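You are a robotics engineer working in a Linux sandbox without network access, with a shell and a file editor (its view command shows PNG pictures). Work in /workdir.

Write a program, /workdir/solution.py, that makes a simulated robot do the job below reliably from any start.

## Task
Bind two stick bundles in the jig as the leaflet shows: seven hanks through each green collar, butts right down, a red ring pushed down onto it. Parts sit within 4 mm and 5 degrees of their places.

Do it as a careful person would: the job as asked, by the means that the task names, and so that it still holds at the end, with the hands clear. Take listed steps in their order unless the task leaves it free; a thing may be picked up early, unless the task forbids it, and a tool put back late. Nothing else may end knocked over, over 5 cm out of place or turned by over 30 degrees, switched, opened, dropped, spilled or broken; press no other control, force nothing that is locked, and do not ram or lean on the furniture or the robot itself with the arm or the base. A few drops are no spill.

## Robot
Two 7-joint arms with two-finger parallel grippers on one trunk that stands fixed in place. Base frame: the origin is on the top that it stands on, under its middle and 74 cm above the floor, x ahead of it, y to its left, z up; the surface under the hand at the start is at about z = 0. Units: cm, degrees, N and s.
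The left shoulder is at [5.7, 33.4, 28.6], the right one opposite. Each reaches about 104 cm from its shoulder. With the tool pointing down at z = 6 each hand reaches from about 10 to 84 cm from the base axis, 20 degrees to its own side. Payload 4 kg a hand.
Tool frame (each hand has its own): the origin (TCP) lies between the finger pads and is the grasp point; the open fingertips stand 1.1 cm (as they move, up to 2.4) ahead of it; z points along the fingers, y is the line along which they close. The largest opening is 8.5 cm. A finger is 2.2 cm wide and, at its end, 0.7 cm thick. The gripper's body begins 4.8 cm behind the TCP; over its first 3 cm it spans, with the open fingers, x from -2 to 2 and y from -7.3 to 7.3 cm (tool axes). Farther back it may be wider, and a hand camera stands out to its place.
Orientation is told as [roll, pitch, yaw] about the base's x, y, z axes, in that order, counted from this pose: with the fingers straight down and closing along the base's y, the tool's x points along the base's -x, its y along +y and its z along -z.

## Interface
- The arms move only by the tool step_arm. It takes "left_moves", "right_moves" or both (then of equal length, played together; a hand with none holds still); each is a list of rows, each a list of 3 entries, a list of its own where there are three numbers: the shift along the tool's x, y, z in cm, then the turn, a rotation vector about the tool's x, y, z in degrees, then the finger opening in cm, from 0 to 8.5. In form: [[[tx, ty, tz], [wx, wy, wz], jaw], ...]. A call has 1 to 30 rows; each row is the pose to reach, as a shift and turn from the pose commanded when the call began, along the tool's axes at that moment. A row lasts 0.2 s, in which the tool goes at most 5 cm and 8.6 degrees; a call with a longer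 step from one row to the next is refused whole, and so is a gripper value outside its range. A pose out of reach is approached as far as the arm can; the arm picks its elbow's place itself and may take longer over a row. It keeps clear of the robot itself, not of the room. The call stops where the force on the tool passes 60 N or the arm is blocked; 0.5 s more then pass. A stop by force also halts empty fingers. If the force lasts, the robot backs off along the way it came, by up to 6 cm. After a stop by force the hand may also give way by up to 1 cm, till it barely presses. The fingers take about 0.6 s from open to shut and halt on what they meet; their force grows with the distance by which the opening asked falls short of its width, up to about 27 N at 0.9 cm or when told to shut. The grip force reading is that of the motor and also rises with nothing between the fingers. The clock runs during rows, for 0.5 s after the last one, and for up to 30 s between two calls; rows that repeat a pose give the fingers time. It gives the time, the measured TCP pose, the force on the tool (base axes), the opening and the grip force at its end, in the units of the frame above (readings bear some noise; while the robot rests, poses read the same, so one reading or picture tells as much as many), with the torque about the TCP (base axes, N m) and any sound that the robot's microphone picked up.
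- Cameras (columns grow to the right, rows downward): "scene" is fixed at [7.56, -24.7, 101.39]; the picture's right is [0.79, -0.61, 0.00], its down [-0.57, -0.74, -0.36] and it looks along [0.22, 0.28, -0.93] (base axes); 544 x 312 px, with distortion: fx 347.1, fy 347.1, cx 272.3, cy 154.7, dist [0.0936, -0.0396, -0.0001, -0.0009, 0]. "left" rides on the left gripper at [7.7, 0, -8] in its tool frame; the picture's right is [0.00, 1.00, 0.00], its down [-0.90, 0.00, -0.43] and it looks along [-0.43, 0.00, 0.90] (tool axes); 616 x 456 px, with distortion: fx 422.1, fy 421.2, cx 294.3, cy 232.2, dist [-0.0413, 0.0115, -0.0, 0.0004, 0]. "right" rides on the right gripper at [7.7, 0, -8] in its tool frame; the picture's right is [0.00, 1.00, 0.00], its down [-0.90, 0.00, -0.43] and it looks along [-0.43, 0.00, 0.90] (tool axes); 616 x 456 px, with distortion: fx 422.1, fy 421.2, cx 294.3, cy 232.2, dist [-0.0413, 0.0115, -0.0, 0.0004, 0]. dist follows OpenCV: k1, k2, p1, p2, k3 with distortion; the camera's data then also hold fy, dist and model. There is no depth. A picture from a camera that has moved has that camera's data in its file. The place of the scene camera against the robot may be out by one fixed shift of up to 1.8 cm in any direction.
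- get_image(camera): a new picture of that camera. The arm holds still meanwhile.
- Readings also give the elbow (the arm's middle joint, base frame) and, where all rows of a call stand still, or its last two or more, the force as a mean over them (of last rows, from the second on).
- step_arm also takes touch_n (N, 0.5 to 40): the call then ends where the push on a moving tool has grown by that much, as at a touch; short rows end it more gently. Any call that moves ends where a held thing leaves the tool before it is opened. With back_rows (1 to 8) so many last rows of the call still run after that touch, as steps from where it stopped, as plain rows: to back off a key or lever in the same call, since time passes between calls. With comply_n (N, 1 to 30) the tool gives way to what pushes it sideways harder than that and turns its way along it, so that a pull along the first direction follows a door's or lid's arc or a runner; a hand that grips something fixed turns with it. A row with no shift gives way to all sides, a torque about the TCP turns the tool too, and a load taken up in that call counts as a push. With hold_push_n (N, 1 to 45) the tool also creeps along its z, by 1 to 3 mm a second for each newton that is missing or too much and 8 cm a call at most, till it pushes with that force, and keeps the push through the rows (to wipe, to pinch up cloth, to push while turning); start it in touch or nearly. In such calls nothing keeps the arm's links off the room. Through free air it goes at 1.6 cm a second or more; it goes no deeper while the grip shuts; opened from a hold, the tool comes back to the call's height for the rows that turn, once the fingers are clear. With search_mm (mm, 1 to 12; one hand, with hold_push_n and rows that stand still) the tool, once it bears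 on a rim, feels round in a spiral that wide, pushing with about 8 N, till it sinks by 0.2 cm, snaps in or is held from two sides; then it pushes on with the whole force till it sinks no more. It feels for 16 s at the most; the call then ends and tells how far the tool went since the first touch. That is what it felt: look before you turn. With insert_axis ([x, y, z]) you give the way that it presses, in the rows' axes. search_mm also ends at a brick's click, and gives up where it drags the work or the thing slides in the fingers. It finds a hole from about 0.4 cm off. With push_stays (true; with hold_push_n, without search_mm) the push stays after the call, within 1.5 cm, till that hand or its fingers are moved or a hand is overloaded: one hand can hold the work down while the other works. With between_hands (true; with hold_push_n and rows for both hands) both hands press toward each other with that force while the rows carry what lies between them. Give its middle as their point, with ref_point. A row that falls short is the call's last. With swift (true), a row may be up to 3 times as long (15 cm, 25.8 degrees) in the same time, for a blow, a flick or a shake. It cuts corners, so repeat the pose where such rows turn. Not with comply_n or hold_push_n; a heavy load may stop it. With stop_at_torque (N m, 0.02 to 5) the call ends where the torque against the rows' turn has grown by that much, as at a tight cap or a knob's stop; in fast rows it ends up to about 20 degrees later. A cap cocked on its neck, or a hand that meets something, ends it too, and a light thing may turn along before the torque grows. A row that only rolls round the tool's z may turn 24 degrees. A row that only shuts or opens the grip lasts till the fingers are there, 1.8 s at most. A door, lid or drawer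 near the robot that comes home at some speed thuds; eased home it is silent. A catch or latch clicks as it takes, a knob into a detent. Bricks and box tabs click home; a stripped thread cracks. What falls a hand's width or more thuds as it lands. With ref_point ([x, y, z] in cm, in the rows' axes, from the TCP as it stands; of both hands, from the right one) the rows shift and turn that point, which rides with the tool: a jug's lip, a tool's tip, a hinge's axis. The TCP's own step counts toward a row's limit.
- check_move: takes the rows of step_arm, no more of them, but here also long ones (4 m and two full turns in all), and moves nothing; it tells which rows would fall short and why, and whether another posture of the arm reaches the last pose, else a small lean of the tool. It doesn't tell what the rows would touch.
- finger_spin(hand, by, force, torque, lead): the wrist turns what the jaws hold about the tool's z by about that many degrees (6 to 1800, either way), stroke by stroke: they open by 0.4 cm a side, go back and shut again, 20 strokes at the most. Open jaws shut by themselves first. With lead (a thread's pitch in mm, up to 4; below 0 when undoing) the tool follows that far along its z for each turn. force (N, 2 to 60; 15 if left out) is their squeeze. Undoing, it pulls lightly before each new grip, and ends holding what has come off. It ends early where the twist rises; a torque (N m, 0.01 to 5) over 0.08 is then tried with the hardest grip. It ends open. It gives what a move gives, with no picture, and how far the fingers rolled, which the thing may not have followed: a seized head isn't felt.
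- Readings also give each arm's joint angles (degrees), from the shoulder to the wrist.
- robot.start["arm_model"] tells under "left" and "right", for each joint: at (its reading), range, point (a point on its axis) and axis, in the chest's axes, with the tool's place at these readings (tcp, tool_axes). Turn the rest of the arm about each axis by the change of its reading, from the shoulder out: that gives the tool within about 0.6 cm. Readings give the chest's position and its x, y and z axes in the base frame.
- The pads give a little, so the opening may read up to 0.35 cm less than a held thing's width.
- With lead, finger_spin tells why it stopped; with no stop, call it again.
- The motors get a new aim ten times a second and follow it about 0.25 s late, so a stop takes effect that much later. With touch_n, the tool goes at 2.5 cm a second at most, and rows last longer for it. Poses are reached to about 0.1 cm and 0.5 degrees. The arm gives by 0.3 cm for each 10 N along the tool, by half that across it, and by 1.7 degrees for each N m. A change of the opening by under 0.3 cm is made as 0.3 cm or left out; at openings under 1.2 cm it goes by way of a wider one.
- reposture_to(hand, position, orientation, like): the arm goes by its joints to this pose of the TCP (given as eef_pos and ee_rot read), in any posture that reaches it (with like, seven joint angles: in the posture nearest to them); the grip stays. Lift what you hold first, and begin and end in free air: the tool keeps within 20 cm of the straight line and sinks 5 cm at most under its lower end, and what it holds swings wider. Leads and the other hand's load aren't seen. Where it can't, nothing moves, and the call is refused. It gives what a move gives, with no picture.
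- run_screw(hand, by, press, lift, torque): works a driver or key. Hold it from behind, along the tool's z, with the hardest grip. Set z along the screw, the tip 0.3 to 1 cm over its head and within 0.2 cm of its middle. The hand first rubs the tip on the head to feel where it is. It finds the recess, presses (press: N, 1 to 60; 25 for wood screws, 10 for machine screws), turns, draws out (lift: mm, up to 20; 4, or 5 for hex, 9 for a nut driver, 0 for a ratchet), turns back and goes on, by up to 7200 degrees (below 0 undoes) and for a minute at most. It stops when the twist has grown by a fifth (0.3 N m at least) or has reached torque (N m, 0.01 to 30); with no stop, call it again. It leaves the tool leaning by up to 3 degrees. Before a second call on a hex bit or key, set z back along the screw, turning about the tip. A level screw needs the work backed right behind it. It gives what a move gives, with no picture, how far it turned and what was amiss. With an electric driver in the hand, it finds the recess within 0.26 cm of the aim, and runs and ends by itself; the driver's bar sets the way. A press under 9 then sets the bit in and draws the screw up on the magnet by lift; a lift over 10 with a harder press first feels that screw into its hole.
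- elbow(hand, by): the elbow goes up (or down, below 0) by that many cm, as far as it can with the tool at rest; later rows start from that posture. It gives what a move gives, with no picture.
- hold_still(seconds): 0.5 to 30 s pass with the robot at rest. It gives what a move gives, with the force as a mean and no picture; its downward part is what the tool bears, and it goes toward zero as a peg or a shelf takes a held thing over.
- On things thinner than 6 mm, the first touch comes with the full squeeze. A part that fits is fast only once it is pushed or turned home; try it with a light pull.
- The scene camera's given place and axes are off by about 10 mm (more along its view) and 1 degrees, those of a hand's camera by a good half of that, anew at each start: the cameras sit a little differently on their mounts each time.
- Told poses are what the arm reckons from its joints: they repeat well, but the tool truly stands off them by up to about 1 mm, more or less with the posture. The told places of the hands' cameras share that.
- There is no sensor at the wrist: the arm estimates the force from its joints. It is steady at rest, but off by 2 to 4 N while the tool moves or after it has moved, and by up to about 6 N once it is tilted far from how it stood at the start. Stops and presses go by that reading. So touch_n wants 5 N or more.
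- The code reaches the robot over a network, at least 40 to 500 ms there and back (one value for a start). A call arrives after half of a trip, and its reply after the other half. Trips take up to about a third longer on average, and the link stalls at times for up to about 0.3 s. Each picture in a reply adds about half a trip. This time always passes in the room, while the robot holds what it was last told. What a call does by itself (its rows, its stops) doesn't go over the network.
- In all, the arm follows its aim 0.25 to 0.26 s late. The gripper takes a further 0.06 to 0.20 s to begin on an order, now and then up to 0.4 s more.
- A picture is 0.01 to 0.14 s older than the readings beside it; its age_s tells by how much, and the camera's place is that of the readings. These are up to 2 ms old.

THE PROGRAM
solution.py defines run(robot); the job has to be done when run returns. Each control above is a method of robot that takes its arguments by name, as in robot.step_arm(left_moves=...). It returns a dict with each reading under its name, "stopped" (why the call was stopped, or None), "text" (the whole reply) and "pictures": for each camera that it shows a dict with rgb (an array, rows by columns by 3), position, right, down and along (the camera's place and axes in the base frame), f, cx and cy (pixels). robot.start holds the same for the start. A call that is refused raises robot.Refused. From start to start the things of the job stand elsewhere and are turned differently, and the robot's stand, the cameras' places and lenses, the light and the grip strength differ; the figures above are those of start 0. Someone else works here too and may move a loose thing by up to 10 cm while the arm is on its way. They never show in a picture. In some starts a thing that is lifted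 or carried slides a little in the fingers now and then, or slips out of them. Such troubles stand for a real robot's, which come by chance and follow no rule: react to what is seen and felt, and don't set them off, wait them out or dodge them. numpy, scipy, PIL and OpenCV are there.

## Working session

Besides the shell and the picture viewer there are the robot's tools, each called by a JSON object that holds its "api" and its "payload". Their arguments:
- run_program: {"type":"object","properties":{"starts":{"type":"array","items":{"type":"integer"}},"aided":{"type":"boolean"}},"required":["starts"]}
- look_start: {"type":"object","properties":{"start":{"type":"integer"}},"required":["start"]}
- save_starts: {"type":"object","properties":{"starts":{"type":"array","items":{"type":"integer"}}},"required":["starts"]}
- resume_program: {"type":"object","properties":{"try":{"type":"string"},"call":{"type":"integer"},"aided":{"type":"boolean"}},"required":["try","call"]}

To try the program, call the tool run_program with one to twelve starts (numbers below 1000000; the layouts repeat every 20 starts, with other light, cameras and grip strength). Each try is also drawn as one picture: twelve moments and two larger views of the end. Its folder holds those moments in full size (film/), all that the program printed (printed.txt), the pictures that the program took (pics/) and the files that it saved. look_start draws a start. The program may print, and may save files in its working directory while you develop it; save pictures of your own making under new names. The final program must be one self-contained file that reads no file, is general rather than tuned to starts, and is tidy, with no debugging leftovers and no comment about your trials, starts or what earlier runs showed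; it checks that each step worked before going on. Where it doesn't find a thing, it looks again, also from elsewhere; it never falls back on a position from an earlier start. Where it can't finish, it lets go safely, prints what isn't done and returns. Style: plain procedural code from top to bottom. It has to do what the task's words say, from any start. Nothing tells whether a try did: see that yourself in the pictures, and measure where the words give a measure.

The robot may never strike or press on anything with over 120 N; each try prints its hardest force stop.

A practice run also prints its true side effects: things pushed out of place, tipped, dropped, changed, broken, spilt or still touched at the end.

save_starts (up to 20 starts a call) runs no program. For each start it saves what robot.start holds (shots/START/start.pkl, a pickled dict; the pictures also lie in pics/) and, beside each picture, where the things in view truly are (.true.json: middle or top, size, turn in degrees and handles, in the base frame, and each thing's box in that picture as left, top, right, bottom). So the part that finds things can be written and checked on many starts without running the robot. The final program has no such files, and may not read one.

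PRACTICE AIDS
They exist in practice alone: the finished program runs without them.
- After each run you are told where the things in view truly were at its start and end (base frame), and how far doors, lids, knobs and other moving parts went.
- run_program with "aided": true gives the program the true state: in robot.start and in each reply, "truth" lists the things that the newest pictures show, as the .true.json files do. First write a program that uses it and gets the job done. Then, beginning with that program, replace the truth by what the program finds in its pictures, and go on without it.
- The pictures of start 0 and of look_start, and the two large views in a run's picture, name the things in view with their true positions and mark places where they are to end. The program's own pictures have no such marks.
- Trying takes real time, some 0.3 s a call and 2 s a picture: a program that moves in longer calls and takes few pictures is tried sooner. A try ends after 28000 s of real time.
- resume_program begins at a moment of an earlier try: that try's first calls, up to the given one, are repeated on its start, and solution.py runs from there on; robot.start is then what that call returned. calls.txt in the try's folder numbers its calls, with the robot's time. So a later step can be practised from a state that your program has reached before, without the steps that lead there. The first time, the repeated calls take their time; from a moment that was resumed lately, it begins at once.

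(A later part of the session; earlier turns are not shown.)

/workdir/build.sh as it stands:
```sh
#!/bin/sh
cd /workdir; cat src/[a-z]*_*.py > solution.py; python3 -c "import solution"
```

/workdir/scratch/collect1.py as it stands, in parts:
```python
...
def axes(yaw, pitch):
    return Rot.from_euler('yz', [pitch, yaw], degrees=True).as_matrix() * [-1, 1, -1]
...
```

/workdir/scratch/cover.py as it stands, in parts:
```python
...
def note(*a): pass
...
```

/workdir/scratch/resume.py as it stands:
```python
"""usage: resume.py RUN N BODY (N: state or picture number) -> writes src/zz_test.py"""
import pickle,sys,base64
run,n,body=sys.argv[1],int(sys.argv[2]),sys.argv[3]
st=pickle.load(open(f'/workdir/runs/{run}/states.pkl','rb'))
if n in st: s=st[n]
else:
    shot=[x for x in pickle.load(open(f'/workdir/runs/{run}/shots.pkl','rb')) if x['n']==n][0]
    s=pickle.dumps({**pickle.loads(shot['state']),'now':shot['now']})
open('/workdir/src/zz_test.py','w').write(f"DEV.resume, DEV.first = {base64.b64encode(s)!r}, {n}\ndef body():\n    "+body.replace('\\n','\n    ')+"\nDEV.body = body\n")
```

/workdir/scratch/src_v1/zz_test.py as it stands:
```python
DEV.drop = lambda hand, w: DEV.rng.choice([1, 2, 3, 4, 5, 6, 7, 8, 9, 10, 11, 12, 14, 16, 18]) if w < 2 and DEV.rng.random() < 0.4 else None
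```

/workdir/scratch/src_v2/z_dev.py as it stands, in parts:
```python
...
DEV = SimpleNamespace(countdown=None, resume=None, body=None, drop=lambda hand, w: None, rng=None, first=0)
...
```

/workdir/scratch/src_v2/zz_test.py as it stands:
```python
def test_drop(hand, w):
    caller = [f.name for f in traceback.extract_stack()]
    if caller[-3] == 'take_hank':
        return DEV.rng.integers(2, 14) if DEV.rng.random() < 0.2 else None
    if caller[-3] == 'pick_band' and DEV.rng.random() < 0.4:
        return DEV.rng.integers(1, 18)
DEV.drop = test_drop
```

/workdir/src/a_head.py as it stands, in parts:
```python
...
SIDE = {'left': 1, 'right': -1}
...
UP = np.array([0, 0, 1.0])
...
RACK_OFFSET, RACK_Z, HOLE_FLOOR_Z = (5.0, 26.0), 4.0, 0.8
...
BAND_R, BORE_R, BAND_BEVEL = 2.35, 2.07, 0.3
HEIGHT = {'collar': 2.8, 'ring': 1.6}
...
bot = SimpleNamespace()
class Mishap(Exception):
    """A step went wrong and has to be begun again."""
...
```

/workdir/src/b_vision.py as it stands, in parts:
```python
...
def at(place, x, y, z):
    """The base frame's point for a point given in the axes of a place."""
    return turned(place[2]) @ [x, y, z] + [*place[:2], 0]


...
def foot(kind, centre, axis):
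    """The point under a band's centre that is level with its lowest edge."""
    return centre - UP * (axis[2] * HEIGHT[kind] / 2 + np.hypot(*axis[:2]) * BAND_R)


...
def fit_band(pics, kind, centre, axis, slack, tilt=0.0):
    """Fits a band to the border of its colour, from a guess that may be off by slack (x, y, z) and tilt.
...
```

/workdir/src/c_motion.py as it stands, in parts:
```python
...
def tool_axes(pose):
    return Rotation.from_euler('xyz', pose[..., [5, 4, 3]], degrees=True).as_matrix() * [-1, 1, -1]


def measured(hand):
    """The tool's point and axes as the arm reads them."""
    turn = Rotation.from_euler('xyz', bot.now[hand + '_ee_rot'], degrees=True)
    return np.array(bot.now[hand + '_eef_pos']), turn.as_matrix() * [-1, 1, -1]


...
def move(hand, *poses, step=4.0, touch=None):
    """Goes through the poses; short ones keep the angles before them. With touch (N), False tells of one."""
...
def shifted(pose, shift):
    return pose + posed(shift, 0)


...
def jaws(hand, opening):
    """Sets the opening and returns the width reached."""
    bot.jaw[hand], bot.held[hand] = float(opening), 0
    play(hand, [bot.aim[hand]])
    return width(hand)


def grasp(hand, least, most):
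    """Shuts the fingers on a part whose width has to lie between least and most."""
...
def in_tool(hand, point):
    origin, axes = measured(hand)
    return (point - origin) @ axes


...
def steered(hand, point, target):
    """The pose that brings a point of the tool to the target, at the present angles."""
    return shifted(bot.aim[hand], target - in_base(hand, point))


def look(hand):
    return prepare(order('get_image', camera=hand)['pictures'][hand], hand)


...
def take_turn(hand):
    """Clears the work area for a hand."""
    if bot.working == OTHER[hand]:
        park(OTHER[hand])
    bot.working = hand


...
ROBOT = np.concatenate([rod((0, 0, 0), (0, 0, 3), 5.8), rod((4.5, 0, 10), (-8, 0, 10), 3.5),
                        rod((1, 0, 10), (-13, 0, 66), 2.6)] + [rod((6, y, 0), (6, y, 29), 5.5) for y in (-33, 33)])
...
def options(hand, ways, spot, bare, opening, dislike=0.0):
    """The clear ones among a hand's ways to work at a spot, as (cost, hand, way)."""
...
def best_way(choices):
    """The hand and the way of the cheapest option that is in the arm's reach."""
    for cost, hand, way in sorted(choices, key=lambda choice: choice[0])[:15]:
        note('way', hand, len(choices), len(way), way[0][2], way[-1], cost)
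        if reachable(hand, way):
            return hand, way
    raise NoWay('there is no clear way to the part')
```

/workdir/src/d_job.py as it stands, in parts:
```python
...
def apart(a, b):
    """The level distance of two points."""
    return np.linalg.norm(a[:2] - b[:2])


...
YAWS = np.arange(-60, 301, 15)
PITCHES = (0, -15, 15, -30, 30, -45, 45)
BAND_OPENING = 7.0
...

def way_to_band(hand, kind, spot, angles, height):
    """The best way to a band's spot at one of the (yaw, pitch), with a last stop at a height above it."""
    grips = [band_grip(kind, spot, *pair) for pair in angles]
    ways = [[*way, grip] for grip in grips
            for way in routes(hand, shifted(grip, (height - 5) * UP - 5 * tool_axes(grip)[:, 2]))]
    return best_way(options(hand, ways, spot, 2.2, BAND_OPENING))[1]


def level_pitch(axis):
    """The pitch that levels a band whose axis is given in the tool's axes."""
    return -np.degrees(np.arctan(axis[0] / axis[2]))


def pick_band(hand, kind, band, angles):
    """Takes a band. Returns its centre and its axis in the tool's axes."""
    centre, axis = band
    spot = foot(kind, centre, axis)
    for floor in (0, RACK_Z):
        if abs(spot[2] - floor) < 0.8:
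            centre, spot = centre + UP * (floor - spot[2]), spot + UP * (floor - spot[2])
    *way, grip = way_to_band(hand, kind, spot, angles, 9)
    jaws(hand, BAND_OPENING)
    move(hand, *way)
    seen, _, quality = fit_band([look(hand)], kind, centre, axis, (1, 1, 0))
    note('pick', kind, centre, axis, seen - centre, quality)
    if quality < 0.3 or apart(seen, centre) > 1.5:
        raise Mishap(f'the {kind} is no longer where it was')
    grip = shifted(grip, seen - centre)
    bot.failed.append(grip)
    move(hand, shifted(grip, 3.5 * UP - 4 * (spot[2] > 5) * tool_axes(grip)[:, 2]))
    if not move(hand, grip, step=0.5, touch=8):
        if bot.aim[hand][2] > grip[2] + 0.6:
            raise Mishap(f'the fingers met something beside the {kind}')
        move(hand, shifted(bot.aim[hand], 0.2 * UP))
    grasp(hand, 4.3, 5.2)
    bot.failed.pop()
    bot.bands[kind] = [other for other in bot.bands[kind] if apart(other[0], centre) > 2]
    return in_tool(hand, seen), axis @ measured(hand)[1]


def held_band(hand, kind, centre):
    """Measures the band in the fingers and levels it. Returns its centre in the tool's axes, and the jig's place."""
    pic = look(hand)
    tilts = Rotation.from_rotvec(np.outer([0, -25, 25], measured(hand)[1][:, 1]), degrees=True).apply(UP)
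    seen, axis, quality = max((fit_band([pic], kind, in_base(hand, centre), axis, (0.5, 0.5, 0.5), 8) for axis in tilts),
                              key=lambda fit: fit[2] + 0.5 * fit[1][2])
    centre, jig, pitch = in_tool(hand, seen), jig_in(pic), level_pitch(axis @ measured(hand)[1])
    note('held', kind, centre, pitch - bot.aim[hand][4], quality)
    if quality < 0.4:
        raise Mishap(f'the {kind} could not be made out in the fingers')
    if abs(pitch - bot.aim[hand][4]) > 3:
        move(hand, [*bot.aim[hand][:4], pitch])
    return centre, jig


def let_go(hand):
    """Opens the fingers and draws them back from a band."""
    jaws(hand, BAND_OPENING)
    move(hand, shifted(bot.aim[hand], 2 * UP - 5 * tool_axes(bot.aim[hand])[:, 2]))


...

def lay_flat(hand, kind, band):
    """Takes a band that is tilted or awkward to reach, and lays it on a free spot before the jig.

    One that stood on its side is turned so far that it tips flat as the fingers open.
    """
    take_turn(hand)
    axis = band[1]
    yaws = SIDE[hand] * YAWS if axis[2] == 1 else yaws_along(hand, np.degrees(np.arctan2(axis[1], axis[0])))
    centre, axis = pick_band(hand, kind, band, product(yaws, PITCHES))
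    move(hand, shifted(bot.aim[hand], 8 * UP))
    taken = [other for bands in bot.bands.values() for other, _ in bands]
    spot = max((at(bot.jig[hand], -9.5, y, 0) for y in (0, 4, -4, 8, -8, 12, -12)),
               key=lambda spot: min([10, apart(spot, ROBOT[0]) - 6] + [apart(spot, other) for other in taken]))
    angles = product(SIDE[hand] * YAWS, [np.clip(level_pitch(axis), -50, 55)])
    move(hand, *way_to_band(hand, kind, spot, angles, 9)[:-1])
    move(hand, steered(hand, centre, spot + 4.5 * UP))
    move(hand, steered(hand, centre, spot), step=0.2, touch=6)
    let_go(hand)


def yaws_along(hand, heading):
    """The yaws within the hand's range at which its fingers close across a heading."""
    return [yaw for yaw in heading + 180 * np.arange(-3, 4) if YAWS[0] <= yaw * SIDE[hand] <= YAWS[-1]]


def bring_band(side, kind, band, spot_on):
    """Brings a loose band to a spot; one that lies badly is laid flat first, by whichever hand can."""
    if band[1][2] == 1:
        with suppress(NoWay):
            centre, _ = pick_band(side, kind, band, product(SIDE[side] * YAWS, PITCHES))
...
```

View /workdir/scratch/a.png

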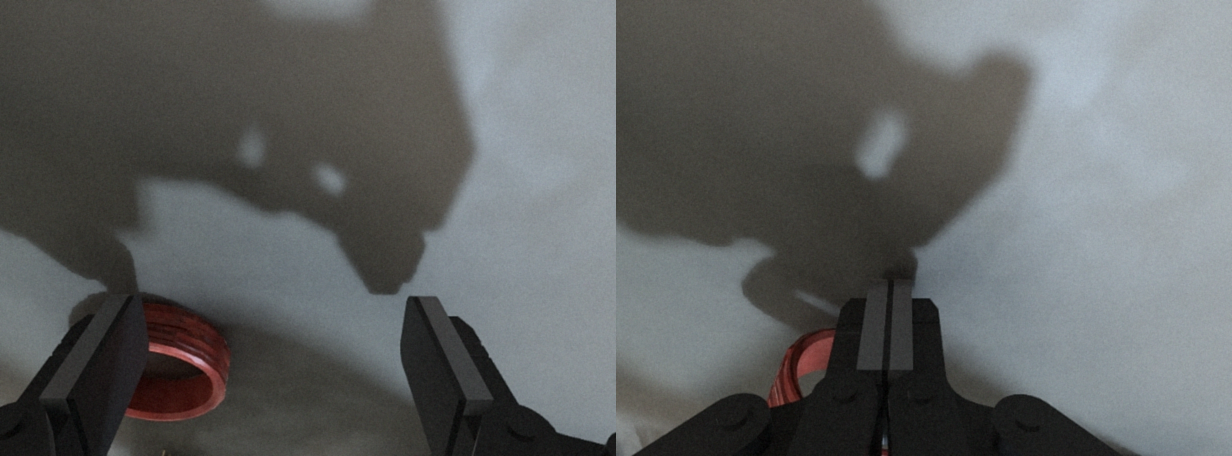

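```bash
cd /workdir; python3 - <<'E'
p='src/d_job.py'; s=open(p).read()
def sub(a,b):
    global s
    assert s.count(a)==1,(a,s.count(a)); s=s.replace(a,b)
sub('''def way_to_band(hand, kind, spot, angles, height):
''','''def way_to_band(hand, kind, spot, angles, height, opening=BAND_OPENING):
''')
sub('''    return best_way(options(hand, ways, spot, 2.2, BAND_OPENING))[1]''','''    return best_way(options(hand, ways, spot, 2.2, opening))[1]''')
old=s[s.index("def pick_band("):s.index("def held_band(")]
new='''def pick_band(hand, kind, band, angles, by_faces=False):
    """Takes a band across, or by the top of its faces. Returns its centre and its axis in the tool's axes."""
    centre, axis = band
    spot, across = foot(kind, centre, axis), HEIGHT[kind] if by_faces else 2 * BAND_R
    for floor in (0, RACK_Z):
        if abs(spot[2] - floor) < 0.8:
            centre, spot = centre + UP * (floor - spot[2]), spot + UP * (floor - spot[2])
    *way, grip = way_to_band(hand, kind, spot + 1.8 * by_faces * UP, angles, 9, across + 2.3)
    jaws(hand, across + 2.3)
    move(hand, *way)
    for weight in (1, 0):
        seen, _, quality = fit_band([look(hand)], kind, centre, axis, (1, 1, 0))
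        note('pick', kind, centre, axis, seen - centre, quality)
        if quality < 0.3 or apart(seen, centre) > 1.5:
            raise Mishap(f'the {kind} is no longer where it was')
        if weight:
            grip, centre = shifted(grip, seen - centre), seen
            move(hand, shifted(grip, 3.5 * UP - 4 * (spot[2] > 5) * tool_axes(grip)[:, 2]))
    bot.failed.append(grip)
    if not move(hand, grip, step=0.5, touch=8):
        if bot.aim[hand][2] > grip[2] + 0.6:
            raise Mishap(f'the fingers met something beside the {kind}')
        move(hand, shifted(bot.aim[hand], 0.2 * UP))
    grasp(hand, across - 0.4, across + 0.5)
    bot.failed.pop()
    bot.bands[kind] = [other for other in bot.bands[kind] if apart(other[0], centre) > 2]
    return in_tool(hand, centre), axis @ measured(hand)[1]


'''
new=new.replace('''    for weight in (1, 0):
        seen, _, quality = fit_band([look(hand)], kind, centre, axis, (1, 1, 0))
        note('pick', kind, centre, axis, seen - centre, quality)
        if quality < 0.3 or apart(seen, centre) > 1.5:
            raise Mishap(f'the {kind} is no longer where it was')
        if weight:
            grip, centre = shifted(grip, seen - centre), seen
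            move(hand, shifted(grip, 3.5 * UP - 4 * (spot[2] > 5) * tool_axes(grip)[:, 2]))
    bot.failed.append(grip)
''','''    shift = band_shift(hand, kind, centre, axis)
    grip, centre = shifted(grip, shift), centre + shift
    bot.failed.append(grip)
    move(hand, shifted(grip, 3.5 * UP - 4 * (spot[2] > 5) * tool_axes(grip)[:, 2]))
    band_shift(hand, kind, centre, axis)
''')
new='''def band_shift(hand, kind, centre, axis):
    """Checks that a band is still in its place, and tells how far it is off."""
    seen, _, quality = fit_band([look(hand)], kind, centre, axis, (1, 1, 0))
    note('pick', kind, centre, axis, seen - centre, quality)
    if quality < 0.3 or apart(seen, centre) > 1.5:
        raise Mishap(f'the {kind} is no longer where it was')
    return seen - centre


'''+new
s=s.replace(old,new)
old=s[s.index("def lay_flat("):s.index("def yaws_along(")]
new='''def lay_flat(hand, kind, band):
    """Takes a band that is tilted or awkward to reach, and lays it on a free spot before the jig.

    One that stands on its side is turned so far that it tips flat as the fingers open. Where it has
    rolled up against something, it is only brought out by its faces at first.
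    """
    take_turn(hand)
    axis = band[1]
    heading = np.degrees(np.arctan2(axis[1], axis[0]))
    try:
        yaws = SIDE[hand] * YAWS if axis[2] == 1 else yaws_along(hand, heading)
        centre, axis = pick_band(hand, kind, band, product(yaws, PITCHES))
        pitch = np.clip(level_pitch(axis), -50, 55)
    except NoWay:
        if axis[2] > 0.35:
            raise
        centre, _ = pick_band(hand, kind, band, product(yaws_along(hand, heading + 90), PITCHES), by_faces=True)
        pitch = 0
    move(hand, shifted(bot.aim[hand], 8 * UP))
    taken = [other for bands in bot.bands.values() for other, _ in bands]
    spot = max((at(bot.jig[hand], -9.5, y, 0) for y in (0, 4, -4, 8, -8, 12, -12)),
               key=lambda spot: min([10, apart(spot, ROBOT[0]) - 6] + [apart(spot, other) for other in taken]))
    move(hand, *way_to_band(hand, kind, spot, product(SIDE[hand] * YAWS, [pitch]), 9)[:-1])
    move(hand, steered(hand, centre, spot + 4.5 * UP))
    move(hand, steered(hand, centre, spot), step=0.2, touch=6)
    let_go(hand)


'''
s=s.replace(old,new)
open(p,'w').write(s)
E
python3 scratch/resume.py 031_start151 54 "
band=survey('right','collar')
c,a=pick_band('right','collar',band,[(-90,45)])
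move('right',shifted(bot.aim['right'],8*UP))
spot=at(bot.rack['right'],-4.7-2.5,0,0)
move('right',posed(spot+[-6,4,14],-90,45),posed(spot+[-6,0,14],-90,-45))
move('right',steered('right',c,spot+[-3,0,5]))
move('right',steered('right',c,spot+[-3,0,1]),step=.2,touch=6)
jaws('right',7)
move('right',shifted(bot.aim['right'],8*UP))
look('right')
park('right')
" ; grep -n "state" runs/031_start151/log.txt | sed -n 4,6p; grep -n "RACK = " -A4 src/b_vision.py
```

```text
44:       # state 51 learn_rack ('right',)
49:       # state 54 seat_collar ('right',)
92:       # state 86 seat_collar ('left',)
121:RACK = rectangle(4.5, 9.5, RACK_Z)
122-
123-
124-def find_jig(pic):
125-    """The jig's place, from the rims of its two sockets, or None."""
```

```bash
cd /workdir; python3 scratch/resume.py 031_start151 54 "band=survey('right','collar')\nc,a=pick_band('right','collar',band,[(-90,45)])\nmove('right',shifted(bot.aim['right'],8*UP))\nspot=at(bot.rack['right'],-4.5-2.4,0,0)\nmove('right',posed(spot+[-8,4,14],-90,45),posed(spot+[-8,0,14],-90,-45))\nmove('right',steered('right',c,spot+[-6,0,5]))\nmove('right',steered('right',c,spot+[-6,0,1]),step=.2,touch=6)\njaws('right',7)\nmove('right',shifted(bot.aim['right'],8*UP))\nlook('right')\njaws('right',0)\nmove('right',posed(spot+[-11,0,14],-90,0),posed(spot+[-11,0,4],-90,0))\nmove('right',posed(spot+[-3.2,0,4],-90,0),step=.15,touch=8)\nmove('right',posed(spot+[-8,0,4],-90,0))\nlook('right')\npark('right')\nattempt(seat_collar,'right')\npark('right')" && ./build.sh
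```

```text
(no output)
```

{"api": "resume_program", "payload": {"try": "031_start151", "call": 54}}

```text
start 151: the program ran to its end; ended at 80 s after 15 calls; force stops 0; side effects: none; picture: runs/034_start151/film.png
truly, at the start (base frame, cm): palm stick hank middle [42.6, 34.5, 13.3], turned -90.0 degrees; palm stick hank middle [42.6, 29.5, 13.3], turned -90.0 degrees; palm stick hank middle [42.6, 24.5, 13.3], turned -90.0 degrees; palm stick hank middle [42.6, 19.5, 13.3], turned -90.0 degrees; palm stick hank middle [37.6, 32.0, 13.3], turned -90.0 degrees; palm stick hank middle [37.6, 27.0, 13.3], turned -90.0 degrees; palm stick hank middle [37.6, 22.0, 13.3], turned -90.0 degrees; green raffia collar middle [25.9, 19.6, 1.4], turned 148.0 degrees; red raffia ring middle [17.6, 23.3, 0.8], turned 8.0 degrees; palm stick hank middle [42.6, -17.5, 13.3], turned -90.0 degrees; palm stick hank middle [42.6, -22.5, 13.3], turned -90.0 degrees; palm stick hank middle [42.6, -27.5, 13.3], turned -90.0 degrees; palm stick hank middle [42.6, -32.5, 13.3], turned -90.0 degrees; palm stick hank middle [37.6, -20.0, 13.3], turned -90.0 degrees; palm stick hank middle [37.6, -25.0, 13.3], turned -90.0 degrees; palm stick hank middle [37.6, -30.0, 13.3], turned -90.0 degrees
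truly, at the end (base frame, cm): palm stick hank middle [42.6, 34.5, 13.3], turned -90.0 degrees; palm stick hank middle [42.6, 29.5, 13.3], turned -90.0 degrees; palm stick hank middle [42.6, 24.5, 13.3], turned -90.0 degrees; palm stick hank middle [42.6, 19.5, 13.3], turned -90.0 degrees; palm stick hank middle [37.6, 32.0, 13.3], turned -90.0 degrees; palm stick hank middle [37.6, 27.0, 13.3], turned -90.0 degrees; palm stick hank middle [37.6, 22.0, 13.3], turned -90.0 degrees; green raffia collar middle [25.9, 19.6, 1.4], turned 148.0 degrees; red raffia ring middle [17.6, 23.3, 0.8], turned 8.0 degrees; palm stick hank middle [42.6, -17.5, 13.3], turned -90.0 degrees; palm stick hank middle [42.6, -22.5, 13.3], turned -90.0 degrees; palm stick hank middle [42.6, -27.5, 13.3], turned -90.0 degrees; palm stick hank middle [42.6, -32.5, 13.3], turned -90.0 degrees; palm stick hank middle [37.6, -20.0, 13.3], turned -90.0 degrees; palm stick hank middle [37.6, -25.0, 13.3], turned -90.0 degrees; palm stick hank middle [37.6, -30.0, 13.3], turned -90.0 degrees
  ~~~~~~~~~~~^^^^^^^^^^^^^^^^^^^^^^^^^^^^^^^^^^^^^^^^^^^^^^^^^^^^^^^^^^^^^^^^^
  File "solution.py", line 941, in way_to_band
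    return best_way(options(hand, ways, spot, 2.2, opening))[1]
           ~~~~~~~~^^^^^^^^^^^^^^^^^^^^^^^^^^^^^^^^^^^^^^^^^
  File "solution.py", line 813, in best_way
    raise NoWay('there is no clear way to the part')
<run_path>.NoWay: there is no clear way to the part
```

```bash
cd /workdir; python3 scratch/resume.py 031_start151 54 "band=survey('right','collar')\nc,a=pick_band('right','collar',band,product(-YAWS,[45,-45]))\np=bot.aim['right'][4]\nmove('right',shifted(bot.aim['right'],8*UP))\nspot=at(bot.rack['right'],-4.5-2.4,0,0)\nmove('right',posed(spot+[-8,10,14],-90,0),posed(spot+[-8,0,14],-90,-p))\nmove('right',steered('right',c,spot+[-6,0,5]))\nmove('right',steered('right',c,spot+[-6,0,1]),step=.2,touch=6)\njaws('right',7)\nmove('right',shifted(bot.aim['right'],8*UP))\nlook('right')\njaws('right',0)\nmove('right',posed(spot+[-11,0,14],-90,0),posed(spot+[-11,0,4],-90,0))\nmove('right',posed(spot+[-3.2,0,4],-90,0),step=.15,touch=8)\nmove('right',posed(spot+[-8,0,4],-90,0))\nlook('right')\npark('right')\nattempt(seat_collar,'right')\npark('right')" && ./build.sh
```

```text
(no output)
```

{"api": "resume_program", "payload": {"try": "031_start151", "call": 54}}

```text
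start 151: the program ran to its end; ended at 100 s after 25 calls; force stops 0; side effects: bind collar2 is still touched; picture: runs/035_start151/film.png
truly, at the start (base frame, cm): palm stick hank middle [42.6, 34.5, 13.3], turned -90.0 degrees; palm stick hank middle [42.6, 29.5, 13.3], turned -90.0 degrees; palm stick hank middle [42.6, 24.5, 13.3], turned -90.0 degrees; palm stick hank middle [42.6, 19.5, 13.3], turned -90.0 degrees; palm stick hank middle [37.6, 32.0, 13.3], turned -90.0 degrees; palm stick hank middle [37.6, 27.0, 13.3], turned -90.0 degrees; palm stick hank middle [37.6, 22.0, 13.3], turned -90.0 degrees; green raffia collar middle [25.9, 19.6, 1.4], turned 148.0 degrees; red raffia ring middle [17.6, 23.3, 0.8], turned 8.0 degrees; palm stick hank middle [42.6, -17.5, 13.3], turned -90.0 degrees; palm stick hank middle [42.6, -22.5, 13.3], turned -90.0 degrees; palm stick hank middle [42.6, -27.5, 13.3], turned -90.0 degrees; palm stick hank middle [42.6, -32.5, 13.3], turned -90.0 degrees; palm stick hank middle [37.6, -20.0, 13.3], turned -90.0 degrees; palm stick hank middle [37.6, -25.0, 13.3], turned -90.0 degrees; palm stick hank middle [37.6, -30.0, 13.3], turned -90.0 degrees
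truly, at the end (base frame, cm): palm stick hank middle [42.6, 34.5, 13.3], turned -90.0 degrees; palm stick hank middle [42.6, 29.5, 13.3], turned -90.0 degrees; palm stick hank middle [42.6, 24.5, 13.3], turned -90.0 degrees; palm stick hank middle [42.6, 19.5, 13.3], turned -90.0 degrees; palm stick hank middle [37.6, 32.0, 13.3], turned -90.0 degrees; palm stick hank middle [37.6, 27.0, 13.3], turned -90.0 degrees; palm stick hank middle [37.6, 22.0, 13.3], turned -90.0 degrees; green raffia collar middle [25.9, 19.6, 1.4], turned 148.0 degrees; red raffia ring middle [17.6, 23.3, 0.8], turned 8.0 degrees; palm stick hank middle [42.6, -17.5, 13.3], turned -90.0 degrees; palm stick hank middle [42.6, -22.5, 13.3], turned -90.0 degrees; palm stick hank middle [42.6, -27.5, 13.3], turned -90.0 degrees; palm stick hank middle [42.6, -32.5, 13.3], turned -90.0 degrees; palm stick hank middle [37.6, -20.0, 13.3], turned -90.0 degrees; palm stick hank middle [37.6, -25.0, 13.3], turned -90.0 degrees; palm stick hank middle [37.6, -30.0, 13.3], turned -90.0 degrees
^^^^^^^^^^^^^^^^^^^^^^^^^^^^^^^^^^^^^^^^^
  File "solution.py", line 621, in move
    if not play(hand, way[first:first + 30], **({'touch_n': touch} if touch else {})):
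           ~~~~^^^^^^^^^^^^^^^^^^^^^^^^^^^^^^^^^^^^^^^^^^^^^^^^^^^^^^^^^^^^^^^^^^^^^^
  File "solution.py", line 610, in play
    raise Mishap('the arm could not reach its pose')
<run_path>.Mishap: the arm could not reach its pose
```

```bash
cd /workdir; grep -v '^ *#' runs/035_start151/log.txt | grep -v 'level\|band ring\|refine' | cut -c1-150
```

```text
  79.5 band collar [ 23.98 -19.81   1.5 ] 5 [ 24.02 -19.76   1.58] [0. 0. 1.] 0.85
  79.5 band collar [25.87 19.65  1.5 ] 2 [25.89 19.76  1.27] [0. 0. 1.] 0.89
  79.5 way right 50 4 42.28 [ 24.02 -18.91   3.56 -90.   -45.     0.  ] 2.5
  90.0 pick collar [ 24.02 -19.76   1.4 ] [0. 0. 1.] [-0.06 -0.12  0.  ] 1.0
  91.4 pick collar [ 23.96 -19.89   1.4 ] [0. 0. 1.] [-0.01 -0.05  0.  ] 1.0
Traceback (most recent call last):
  File "solution.py", line 1572, in run
    DEV.body()
    ~~~~~~~~^^
  File "solution.py", line 1587, in body
    move('right',posed(spot+[-8,10,14],-90,0),posed(spot+[-8,0,14],-90,-p))
    ~~~~^^^^^^^^^^^^^^^^^^^^^^^^^^^^^^^^^^^^^^^^^^^^^^^^^^^^^^^^^^^^^^^^^^^
  File "solution.py", line 621, in move
    if not play(hand, way[first:first + 30], **({'touch_n': touch} if touch else {})):
           ~~~~^^^^^^^^^^^^^^^^^^^^^^^^^^^^^^^^^^^^^^^^^^^^^^^^^^^^^^^^^^^^^^^^^^^^^^
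  File "solution.py", line 610, in play
    raise Mishap('the arm could not reach its pose')
<run_path>.Mishap: the arm could not reach its pose
```

```bash
cd /workdir; sed -i 's/product(-YAWS,\[45,-45\])/product(-YAWS,[45])/' src/zz_test.py && ./build.sh
```

```text
(no output)
```

{"api": "resume_program", "payload": {"try": "031_start151", "call": 54}}

```text
start 151: the program ran to its end; ended at 111 s after 25 calls; force stops 0; side effects: bind collar2 is still touched; picture: runs/036_start151/film.png
truly, at the start (base frame, cm): palm stick hank middle [42.6, 34.5, 13.3], turned -90.0 degrees; palm stick hank middle [42.6, 29.5, 13.3], turned -90.0 degrees; palm stick hank middle [42.6, 24.5, 13.3], turned -90.0 degrees; palm stick hank middle [42.6, 19.5, 13.3], turned -90.0 degrees; palm stick hank middle [37.6, 32.0, 13.3], turned -90.0 degrees; palm stick hank middle [37.6, 27.0, 13.3], turned -90.0 degrees; palm stick hank middle [37.6, 22.0, 13.3], turned -90.0 degrees; green raffia collar middle [25.9, 19.6, 1.4], turned 148.0 degrees; red raffia ring middle [17.6, 23.3, 0.8], turned 8.0 degrees; palm stick hank middle [42.6, -17.5, 13.3], turned -90.0 degrees; palm stick hank middle [42.6, -22.5, 13.3], turned -90.0 degrees; palm stick hank middle [42.6, -27.5, 13.3], turned -90.0 degrees; palm stick hank middle [42.6, -32.5, 13.3], turned -90.0 degrees; palm stick hank middle [37.6, -20.0, 13.3], turned -90.0 degrees; palm stick hank middle [37.6, -25.0, 13.3], turned -90.0 degrees; palm stick hank middle [37.6, -30.0, 13.3], turned -90.0 degrees
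truly, at the end (base frame, cm): palm stick hank middle [42.6, 34.5, 13.3], turned -90.0 degrees; palm stick hank middle [42.6, 29.5, 13.3], turned -90.0 degrees; palm stick hank middle [42.6, 24.5, 13.3], turned -90.0 degrees; palm stick hank middle [42.6, 19.5, 13.3], turned -90.0 degrees; palm stick hank middle [37.6, 32.0, 13.3], turned -90.0 degrees; palm stick hank middle [37.6, 27.0, 13.3], turned -90.0 degrees; palm stick hank middle [37.6, 22.0, 13.3], turned -90.0 degrees; green raffia collar middle [25.9, 19.6, 1.4], turned 148.0 degrees; red raffia ring middle [17.6, 23.3, 0.8], turned 8.0 degrees; palm stick hank middle [42.6, -17.5, 13.3], turned -90.0 degrees; palm stick hank middle [42.6, -22.5, 13.3], turned -90.0 degrees; palm stick hank middle [42.6, -27.5, 13.3], turned -90.0 degrees; palm stick hank middle [42.6, -32.5, 13.3], turned -90.0 degrees; palm stick hank middle [37.6, -20.0, 13.3], turned -90.0 degrees; palm stick hank middle [37.6, -25.0, 13.3], turned -90.0 degrees; palm stick hank middle [37.6, -30.0, 13.3], turned -90.0 degrees
^^^^^^^^^^^^^^^^^^^^^^^^^^^^^^^^^^^^^^^^^
  File "solution.py", line 621, in move
    if not play(hand, way[first:first + 30], **({'touch_n': touch} if touch else {})):
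           ~~~~^^^^^^^^^^^^^^^^^^^^^^^^^^^^^^^^^^^^^^^^^^^^^^^^^^^^^^^^^^^^^^^^^^^^^^
  File "solution.py", line 610, in play
    raise Mishap('the arm could not reach its pose')
<run_path>.Mishap: the arm could not reach its pose
```

```bash
cd /workdir; grep -v '^ *#' runs/036_start151/log.txt | grep -v 'level\|band ring\|refine' | cut -c1-150
```

```text
  79.6 band collar [ 23.98 -19.81   1.5 ] 5 [ 24.01 -19.76   1.58] [0. 0. 1.] 0.84
  79.6 band collar [25.87 19.65  1.5 ] 2 [25.88 19.76  1.24] [0. 0. 1.] 0.92
  79.6 way right 30 4 42.28 [  23.59  -19.02    3.56 -240.     45.      0.  ] 10.25
 101.3 pick collar [ 24.01 -19.76   1.4 ] [0. 0. 1.] [ 0.   -0.02  0.  ] 0.76
 102.7 pick collar [ 24.01 -19.78   1.4 ] [0. 0. 1.] [-0.01  0.06  0.  ] 0.75
Traceback (most recent call last):
  File "solution.py", line 1572, in run
    DEV.body()
    ~~~~~~~~^^
  File "solution.py", line 1587, in body
    move('right',posed(spot+[-8,10,14],-90,0),posed(spot+[-8,0,14],-90,-p))
    ~~~~^^^^^^^^^^^^^^^^^^^^^^^^^^^^^^^^^^^^^^^^^^^^^^^^^^^^^^^^^^^^^^^^^^^
  File "solution.py", line 621, in move
    if not play(hand, way[first:first + 30], **({'touch_n': touch} if touch else {})):
           ~~~~^^^^^^^^^^^^^^^^^^^^^^^^^^^^^^^^^^^^^^^^^^^^^^^^^^^^^^^^^^^^^^^^^^^^^^
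  File "solution.py", line 610, in play
    raise Mishap('the arm could not reach its pose')
<run_path>.Mishap: the arm could not reach its pose
```

```bash
cd /workdir; python3 scratch/resume.py 031_start154 115 "global pick_band\nreal=pick_band\ndef pick_band(*a,**k):\n    global pick_band\n    if not k: raise NoWay('test')\n    pick_band=real\n    return real(*a,**k)\nattempt(seat_collar,'left')\npark('left')" && ./build.sh
```

```text
(no output)
```

{"api": "resume_program", "payload": {"try": "031_start154", "call": 115}}

```text
start 154: the program ran to its end; ended at 456 s after 108 calls; force stops 0; side effects: none; picture: runs/037_start154/film.png
truly, at the start (base frame, cm): palm stick hank middle [42.6, 34.5, 13.3], turned -90.0 degrees; palm stick hank middle [42.6, 29.5, 13.3], turned -90.0 degrees; palm stick hank middle [42.6, 24.5, 13.3], turned -90.0 degrees; palm stick hank middle [42.6, 19.5, 13.3], turned -90.0 degrees; palm stick hank middle [37.6, 32.0, 13.3], turned -90.0 degrees; palm stick hank middle [37.6, 27.0, 13.3], turned -90.0 degrees; palm stick hank middle [37.6, 22.0, 13.3], turned -90.0 degrees; green raffia collar middle [14.1, 10.4, 1.4], turned 4.0 degrees; red raffia ring middle [20.1, 29.0, 0.8], turned -149.0 degrees; palm stick hank middle [42.6, -17.5, 13.3], turned -90.0 degrees; palm stick hank middle [42.6, -22.5, 13.3], turned -90.0 degrees; palm stick hank middle [42.6, -27.5, 13.3], turned -90.0 degrees; palm stick hank middle [42.6, -32.5, 13.3], turned -90.0 degrees; palm stick hank middle [37.6, -20.0, 13.3], turned -90.0 degrees; palm stick hank middle [37.6, -25.0, 13.3], turned -90.0 degrees; palm stick hank middle [37.6, -30.0, 13.3], turned -90.0 degrees
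truly, at the end (base frame, cm): palm stick hank middle [42.6, 34.5, 13.3], turned -90.0 degrees; palm stick hank middle [42.6, 29.5, 13.3], turned -90.0 degrees; palm stick hank middle [42.6, 24.5, 13.3], turned -90.0 degrees; palm stick hank middle [42.6, 19.5, 13.3], turned -90.0 degrees; palm stick hank middle [37.6, 32.0, 13.3], turned -90.0 degrees; palm stick hank middle [37.6, 27.0, 13.3], turned -90.0 degrees; palm stick hank middle [37.6, 22.0, 13.3], turned -90.0 degrees; green raffia collar middle [34.6, -6.0, 4.8], turned 79.0 degrees; red raffia ring middle [20.1, 29.0, 0.8], turned -149.0 degrees; palm stick hank middle [42.6, -17.5, 13.3], turned -90.0 degrees; palm stick hank middle [42.6, -22.5, 13.3], turned -90.0 degrees; palm stick hank middle [42.6, -27.5, 13.3], turned -90.0 degrees; palm stick hank middle [42.6, -32.5, 13.3], turned -90.0 degrees; palm stick hank middle [37.6, -20.0, 13.3], turned -90.0 degrees; palm stick hank middle [37.6, -25.0, 13.3], turned -90.0 degrees; palm stick hank middle [37.6, -30.0, 13.3], turned -90.0 degrees
```

```bash
cd /workdir; grep -v '^ *#' runs/037_start154/log.txt | grep -v 'level\|band ring\|refine\|band collar .34' | cut -c1-150; grep -A8 "pick collar" runs/037_start154/log.txt | head -16 | cut -c1-110
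```

```text
 252.1 band collar [18.66 11.5   3.  ] 5 [18.73 11.4   2.56] [0.97 0.22 0.06] 0.98
 252.1 way left 24 4 42.28 [ 18.8   11.1    5.41 102.78 -15.     0.  ] 1.63
 271.5 pick collar [18.73 11.4   2.42] [0.97 0.22 0.06] [0.09 0.08 0.  ] 0.85
 273.6 pick collar [18.82 11.48  2.42] [0.97 0.22 0.06] [ 0.02 -0.04  0.  ] 0.62
 279.6 way left 75 4 13.41 [ 24.94   1.02   3.4  135.     0.     0.  ] 3.23
 291.1 MISHAP seat_collar left the collar had to be laid flat first
 324.6 band collar [24.71  1.22  2.5 ] 5 [24.77  1.12  2.58] [0.7  0.71 0.02] 1.0
 324.6 way left 36 4 42.28 [24.77  1.12  3.4  45.23  0.    0.  ] 1.49
 350.0 pick collar [24.77  1.12  2.37] [0.7  0.71 0.02] [-0.01  0.02  0.  ] 1.0
 352.0 pick collar [24.76  1.14  2.37] [0.7  0.71 0.02] [0.05 0.05 0.  ] 1.0
 359.2 way left 12 4 13.0 [ 24.29   0.37   3.49  45.   -50.     0.  ] 4.74
 359.2 CHECK left [ 24.29   0.37   3.49  45.   -50.     0.  ] left hand would fall short: row 2 (row 2: the arm would meet the robot's body; short by 
 359.2 way left 12 4 13.0 [ 24.7    0.14   3.49  75.   -50.     0.  ] 5.33
 372.1 MISHAP seat_collar left the collar had to be laid flat first
 404.9 band collar [25.45  0.68  1.  ] 5 [25.47 -1.3   1.56] [0. 0. 1.] 0.93
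 404.9 way left 358 4 42.28 [ 25.47  -1.3    3.4  150.     0.     0.  ] 1.64
 420.8 pick collar [25.47 -1.3   1.4 ] [0. 0. 1.] [ 0.02 -0.04  0.  ] 0.82
 423.3 pick collar [25.5  -1.34  1.4 ] [0. 0. 1.] [-0.02 -0.01  0.  ] 0.79
 428.7 way left 75 4 13.0 [34.44  8.02  6.8  90.    0.    0.  ] 2.62
 432.7 held collar [-0.04  0.03  2.03] -0.02 0.9
 441.1 set collar [0.03 0.05 0.03] True
 447.1 collar [ 0.03 -0.09  0.  ] 0.78
 271.5 pick collar [18.73 11.4   2.42] [0.97 0.22 0.06] [0.09 0.08 0.  ] 0.85
       #137 step left t273.6 [18.82, 11.09, 9.0] [0.1, -14.8, 102.8] F[-0.4, -1.6, 2.0] w5.12 q[ 30  34 -45 12
       #138 pic left
 273.6 pick collar [18.82 11.48  2.42] [0.97 0.22 0.06] [ 0.02 -0.04  0.  ] 0.62
       #139 step left t276.6 [18.83, 11.09, 5.52] [0.0, -14.7, 102.8] F[-1.8, -0.4, 1.5] w5.12 q[ 34  38 -41 1
       #140 step left t278.2 [18.84, 11.07, 5.51] [0.0, -14.7, 102.8] F[-1.8, -0.3, 1.5] w2.81 q[ 34  38 -41 1
       #141 step left t279.6 [18.83, 11.15, 13.58] [0.0, -14.7, 102.8] F[0.4, -0.8, -0.1] w2.81 q[ 26  28 -51 
 279.6 way left 75 4 13.41 [ 24.94   1.02   3.4  135.     0.     0.  ] 3.23
       #143 step left t282.6 [24.91, 0.94, 12.55] [0.4, 0.1, 134.9] F[-2.8, 1.1, 1.4] w2.81 q[ 30  29 -39 115 
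       #144 step left t283.9 [24.55, 1.21, 7.54] [0.3, 0.1, 134.8] F[-1.6, 1.7, 2.7] w2.81 q[ 35  34 -33 119  
       #145 step left t287.6 [24.59, 1.21, 5.54] [0.3, 0.0, 134.8] F[-2.0, -0.6, 3.1] w2.81 q[ 37  36 -31 120 
       #146 step left t289.6 [24.61, 1.32, 5.55] [0.3, 0.0, 134.9] F[-0.3, 3.1, 1.2] w7.0 q[ 37  36 -30 120  3
--
 350.0 pick collar [24.77  1.12  2.37] [0.7  0.71 0.02] [-0.01  0.02  0.  ] 1.0
       #172 step left t352.0 [24.75, 1.22, 6.86] [-0.1, 0.0, 45.3] F[-1.3, -0.7, 2.5] w7.0 q[ -87  -40 -126  1
       #173 pic left
```

```bash
cd /workdir; cat > src/zz_test.py <<'E'
def test_drop(hand, w):
    caller = [f.name for f in traceback.extract_stack()]
    if caller[-3] == 'pick_band' and caller[-4] != 'lay_flat' and DEV.rng.random() < 0.4:
        return DEV.rng.integers(2, 18)
DEV.drop = test_drop
E
cp src/zz_test.py scratch/zz_drop_bands.py; ./build.sh
```

```text
(no output)
```

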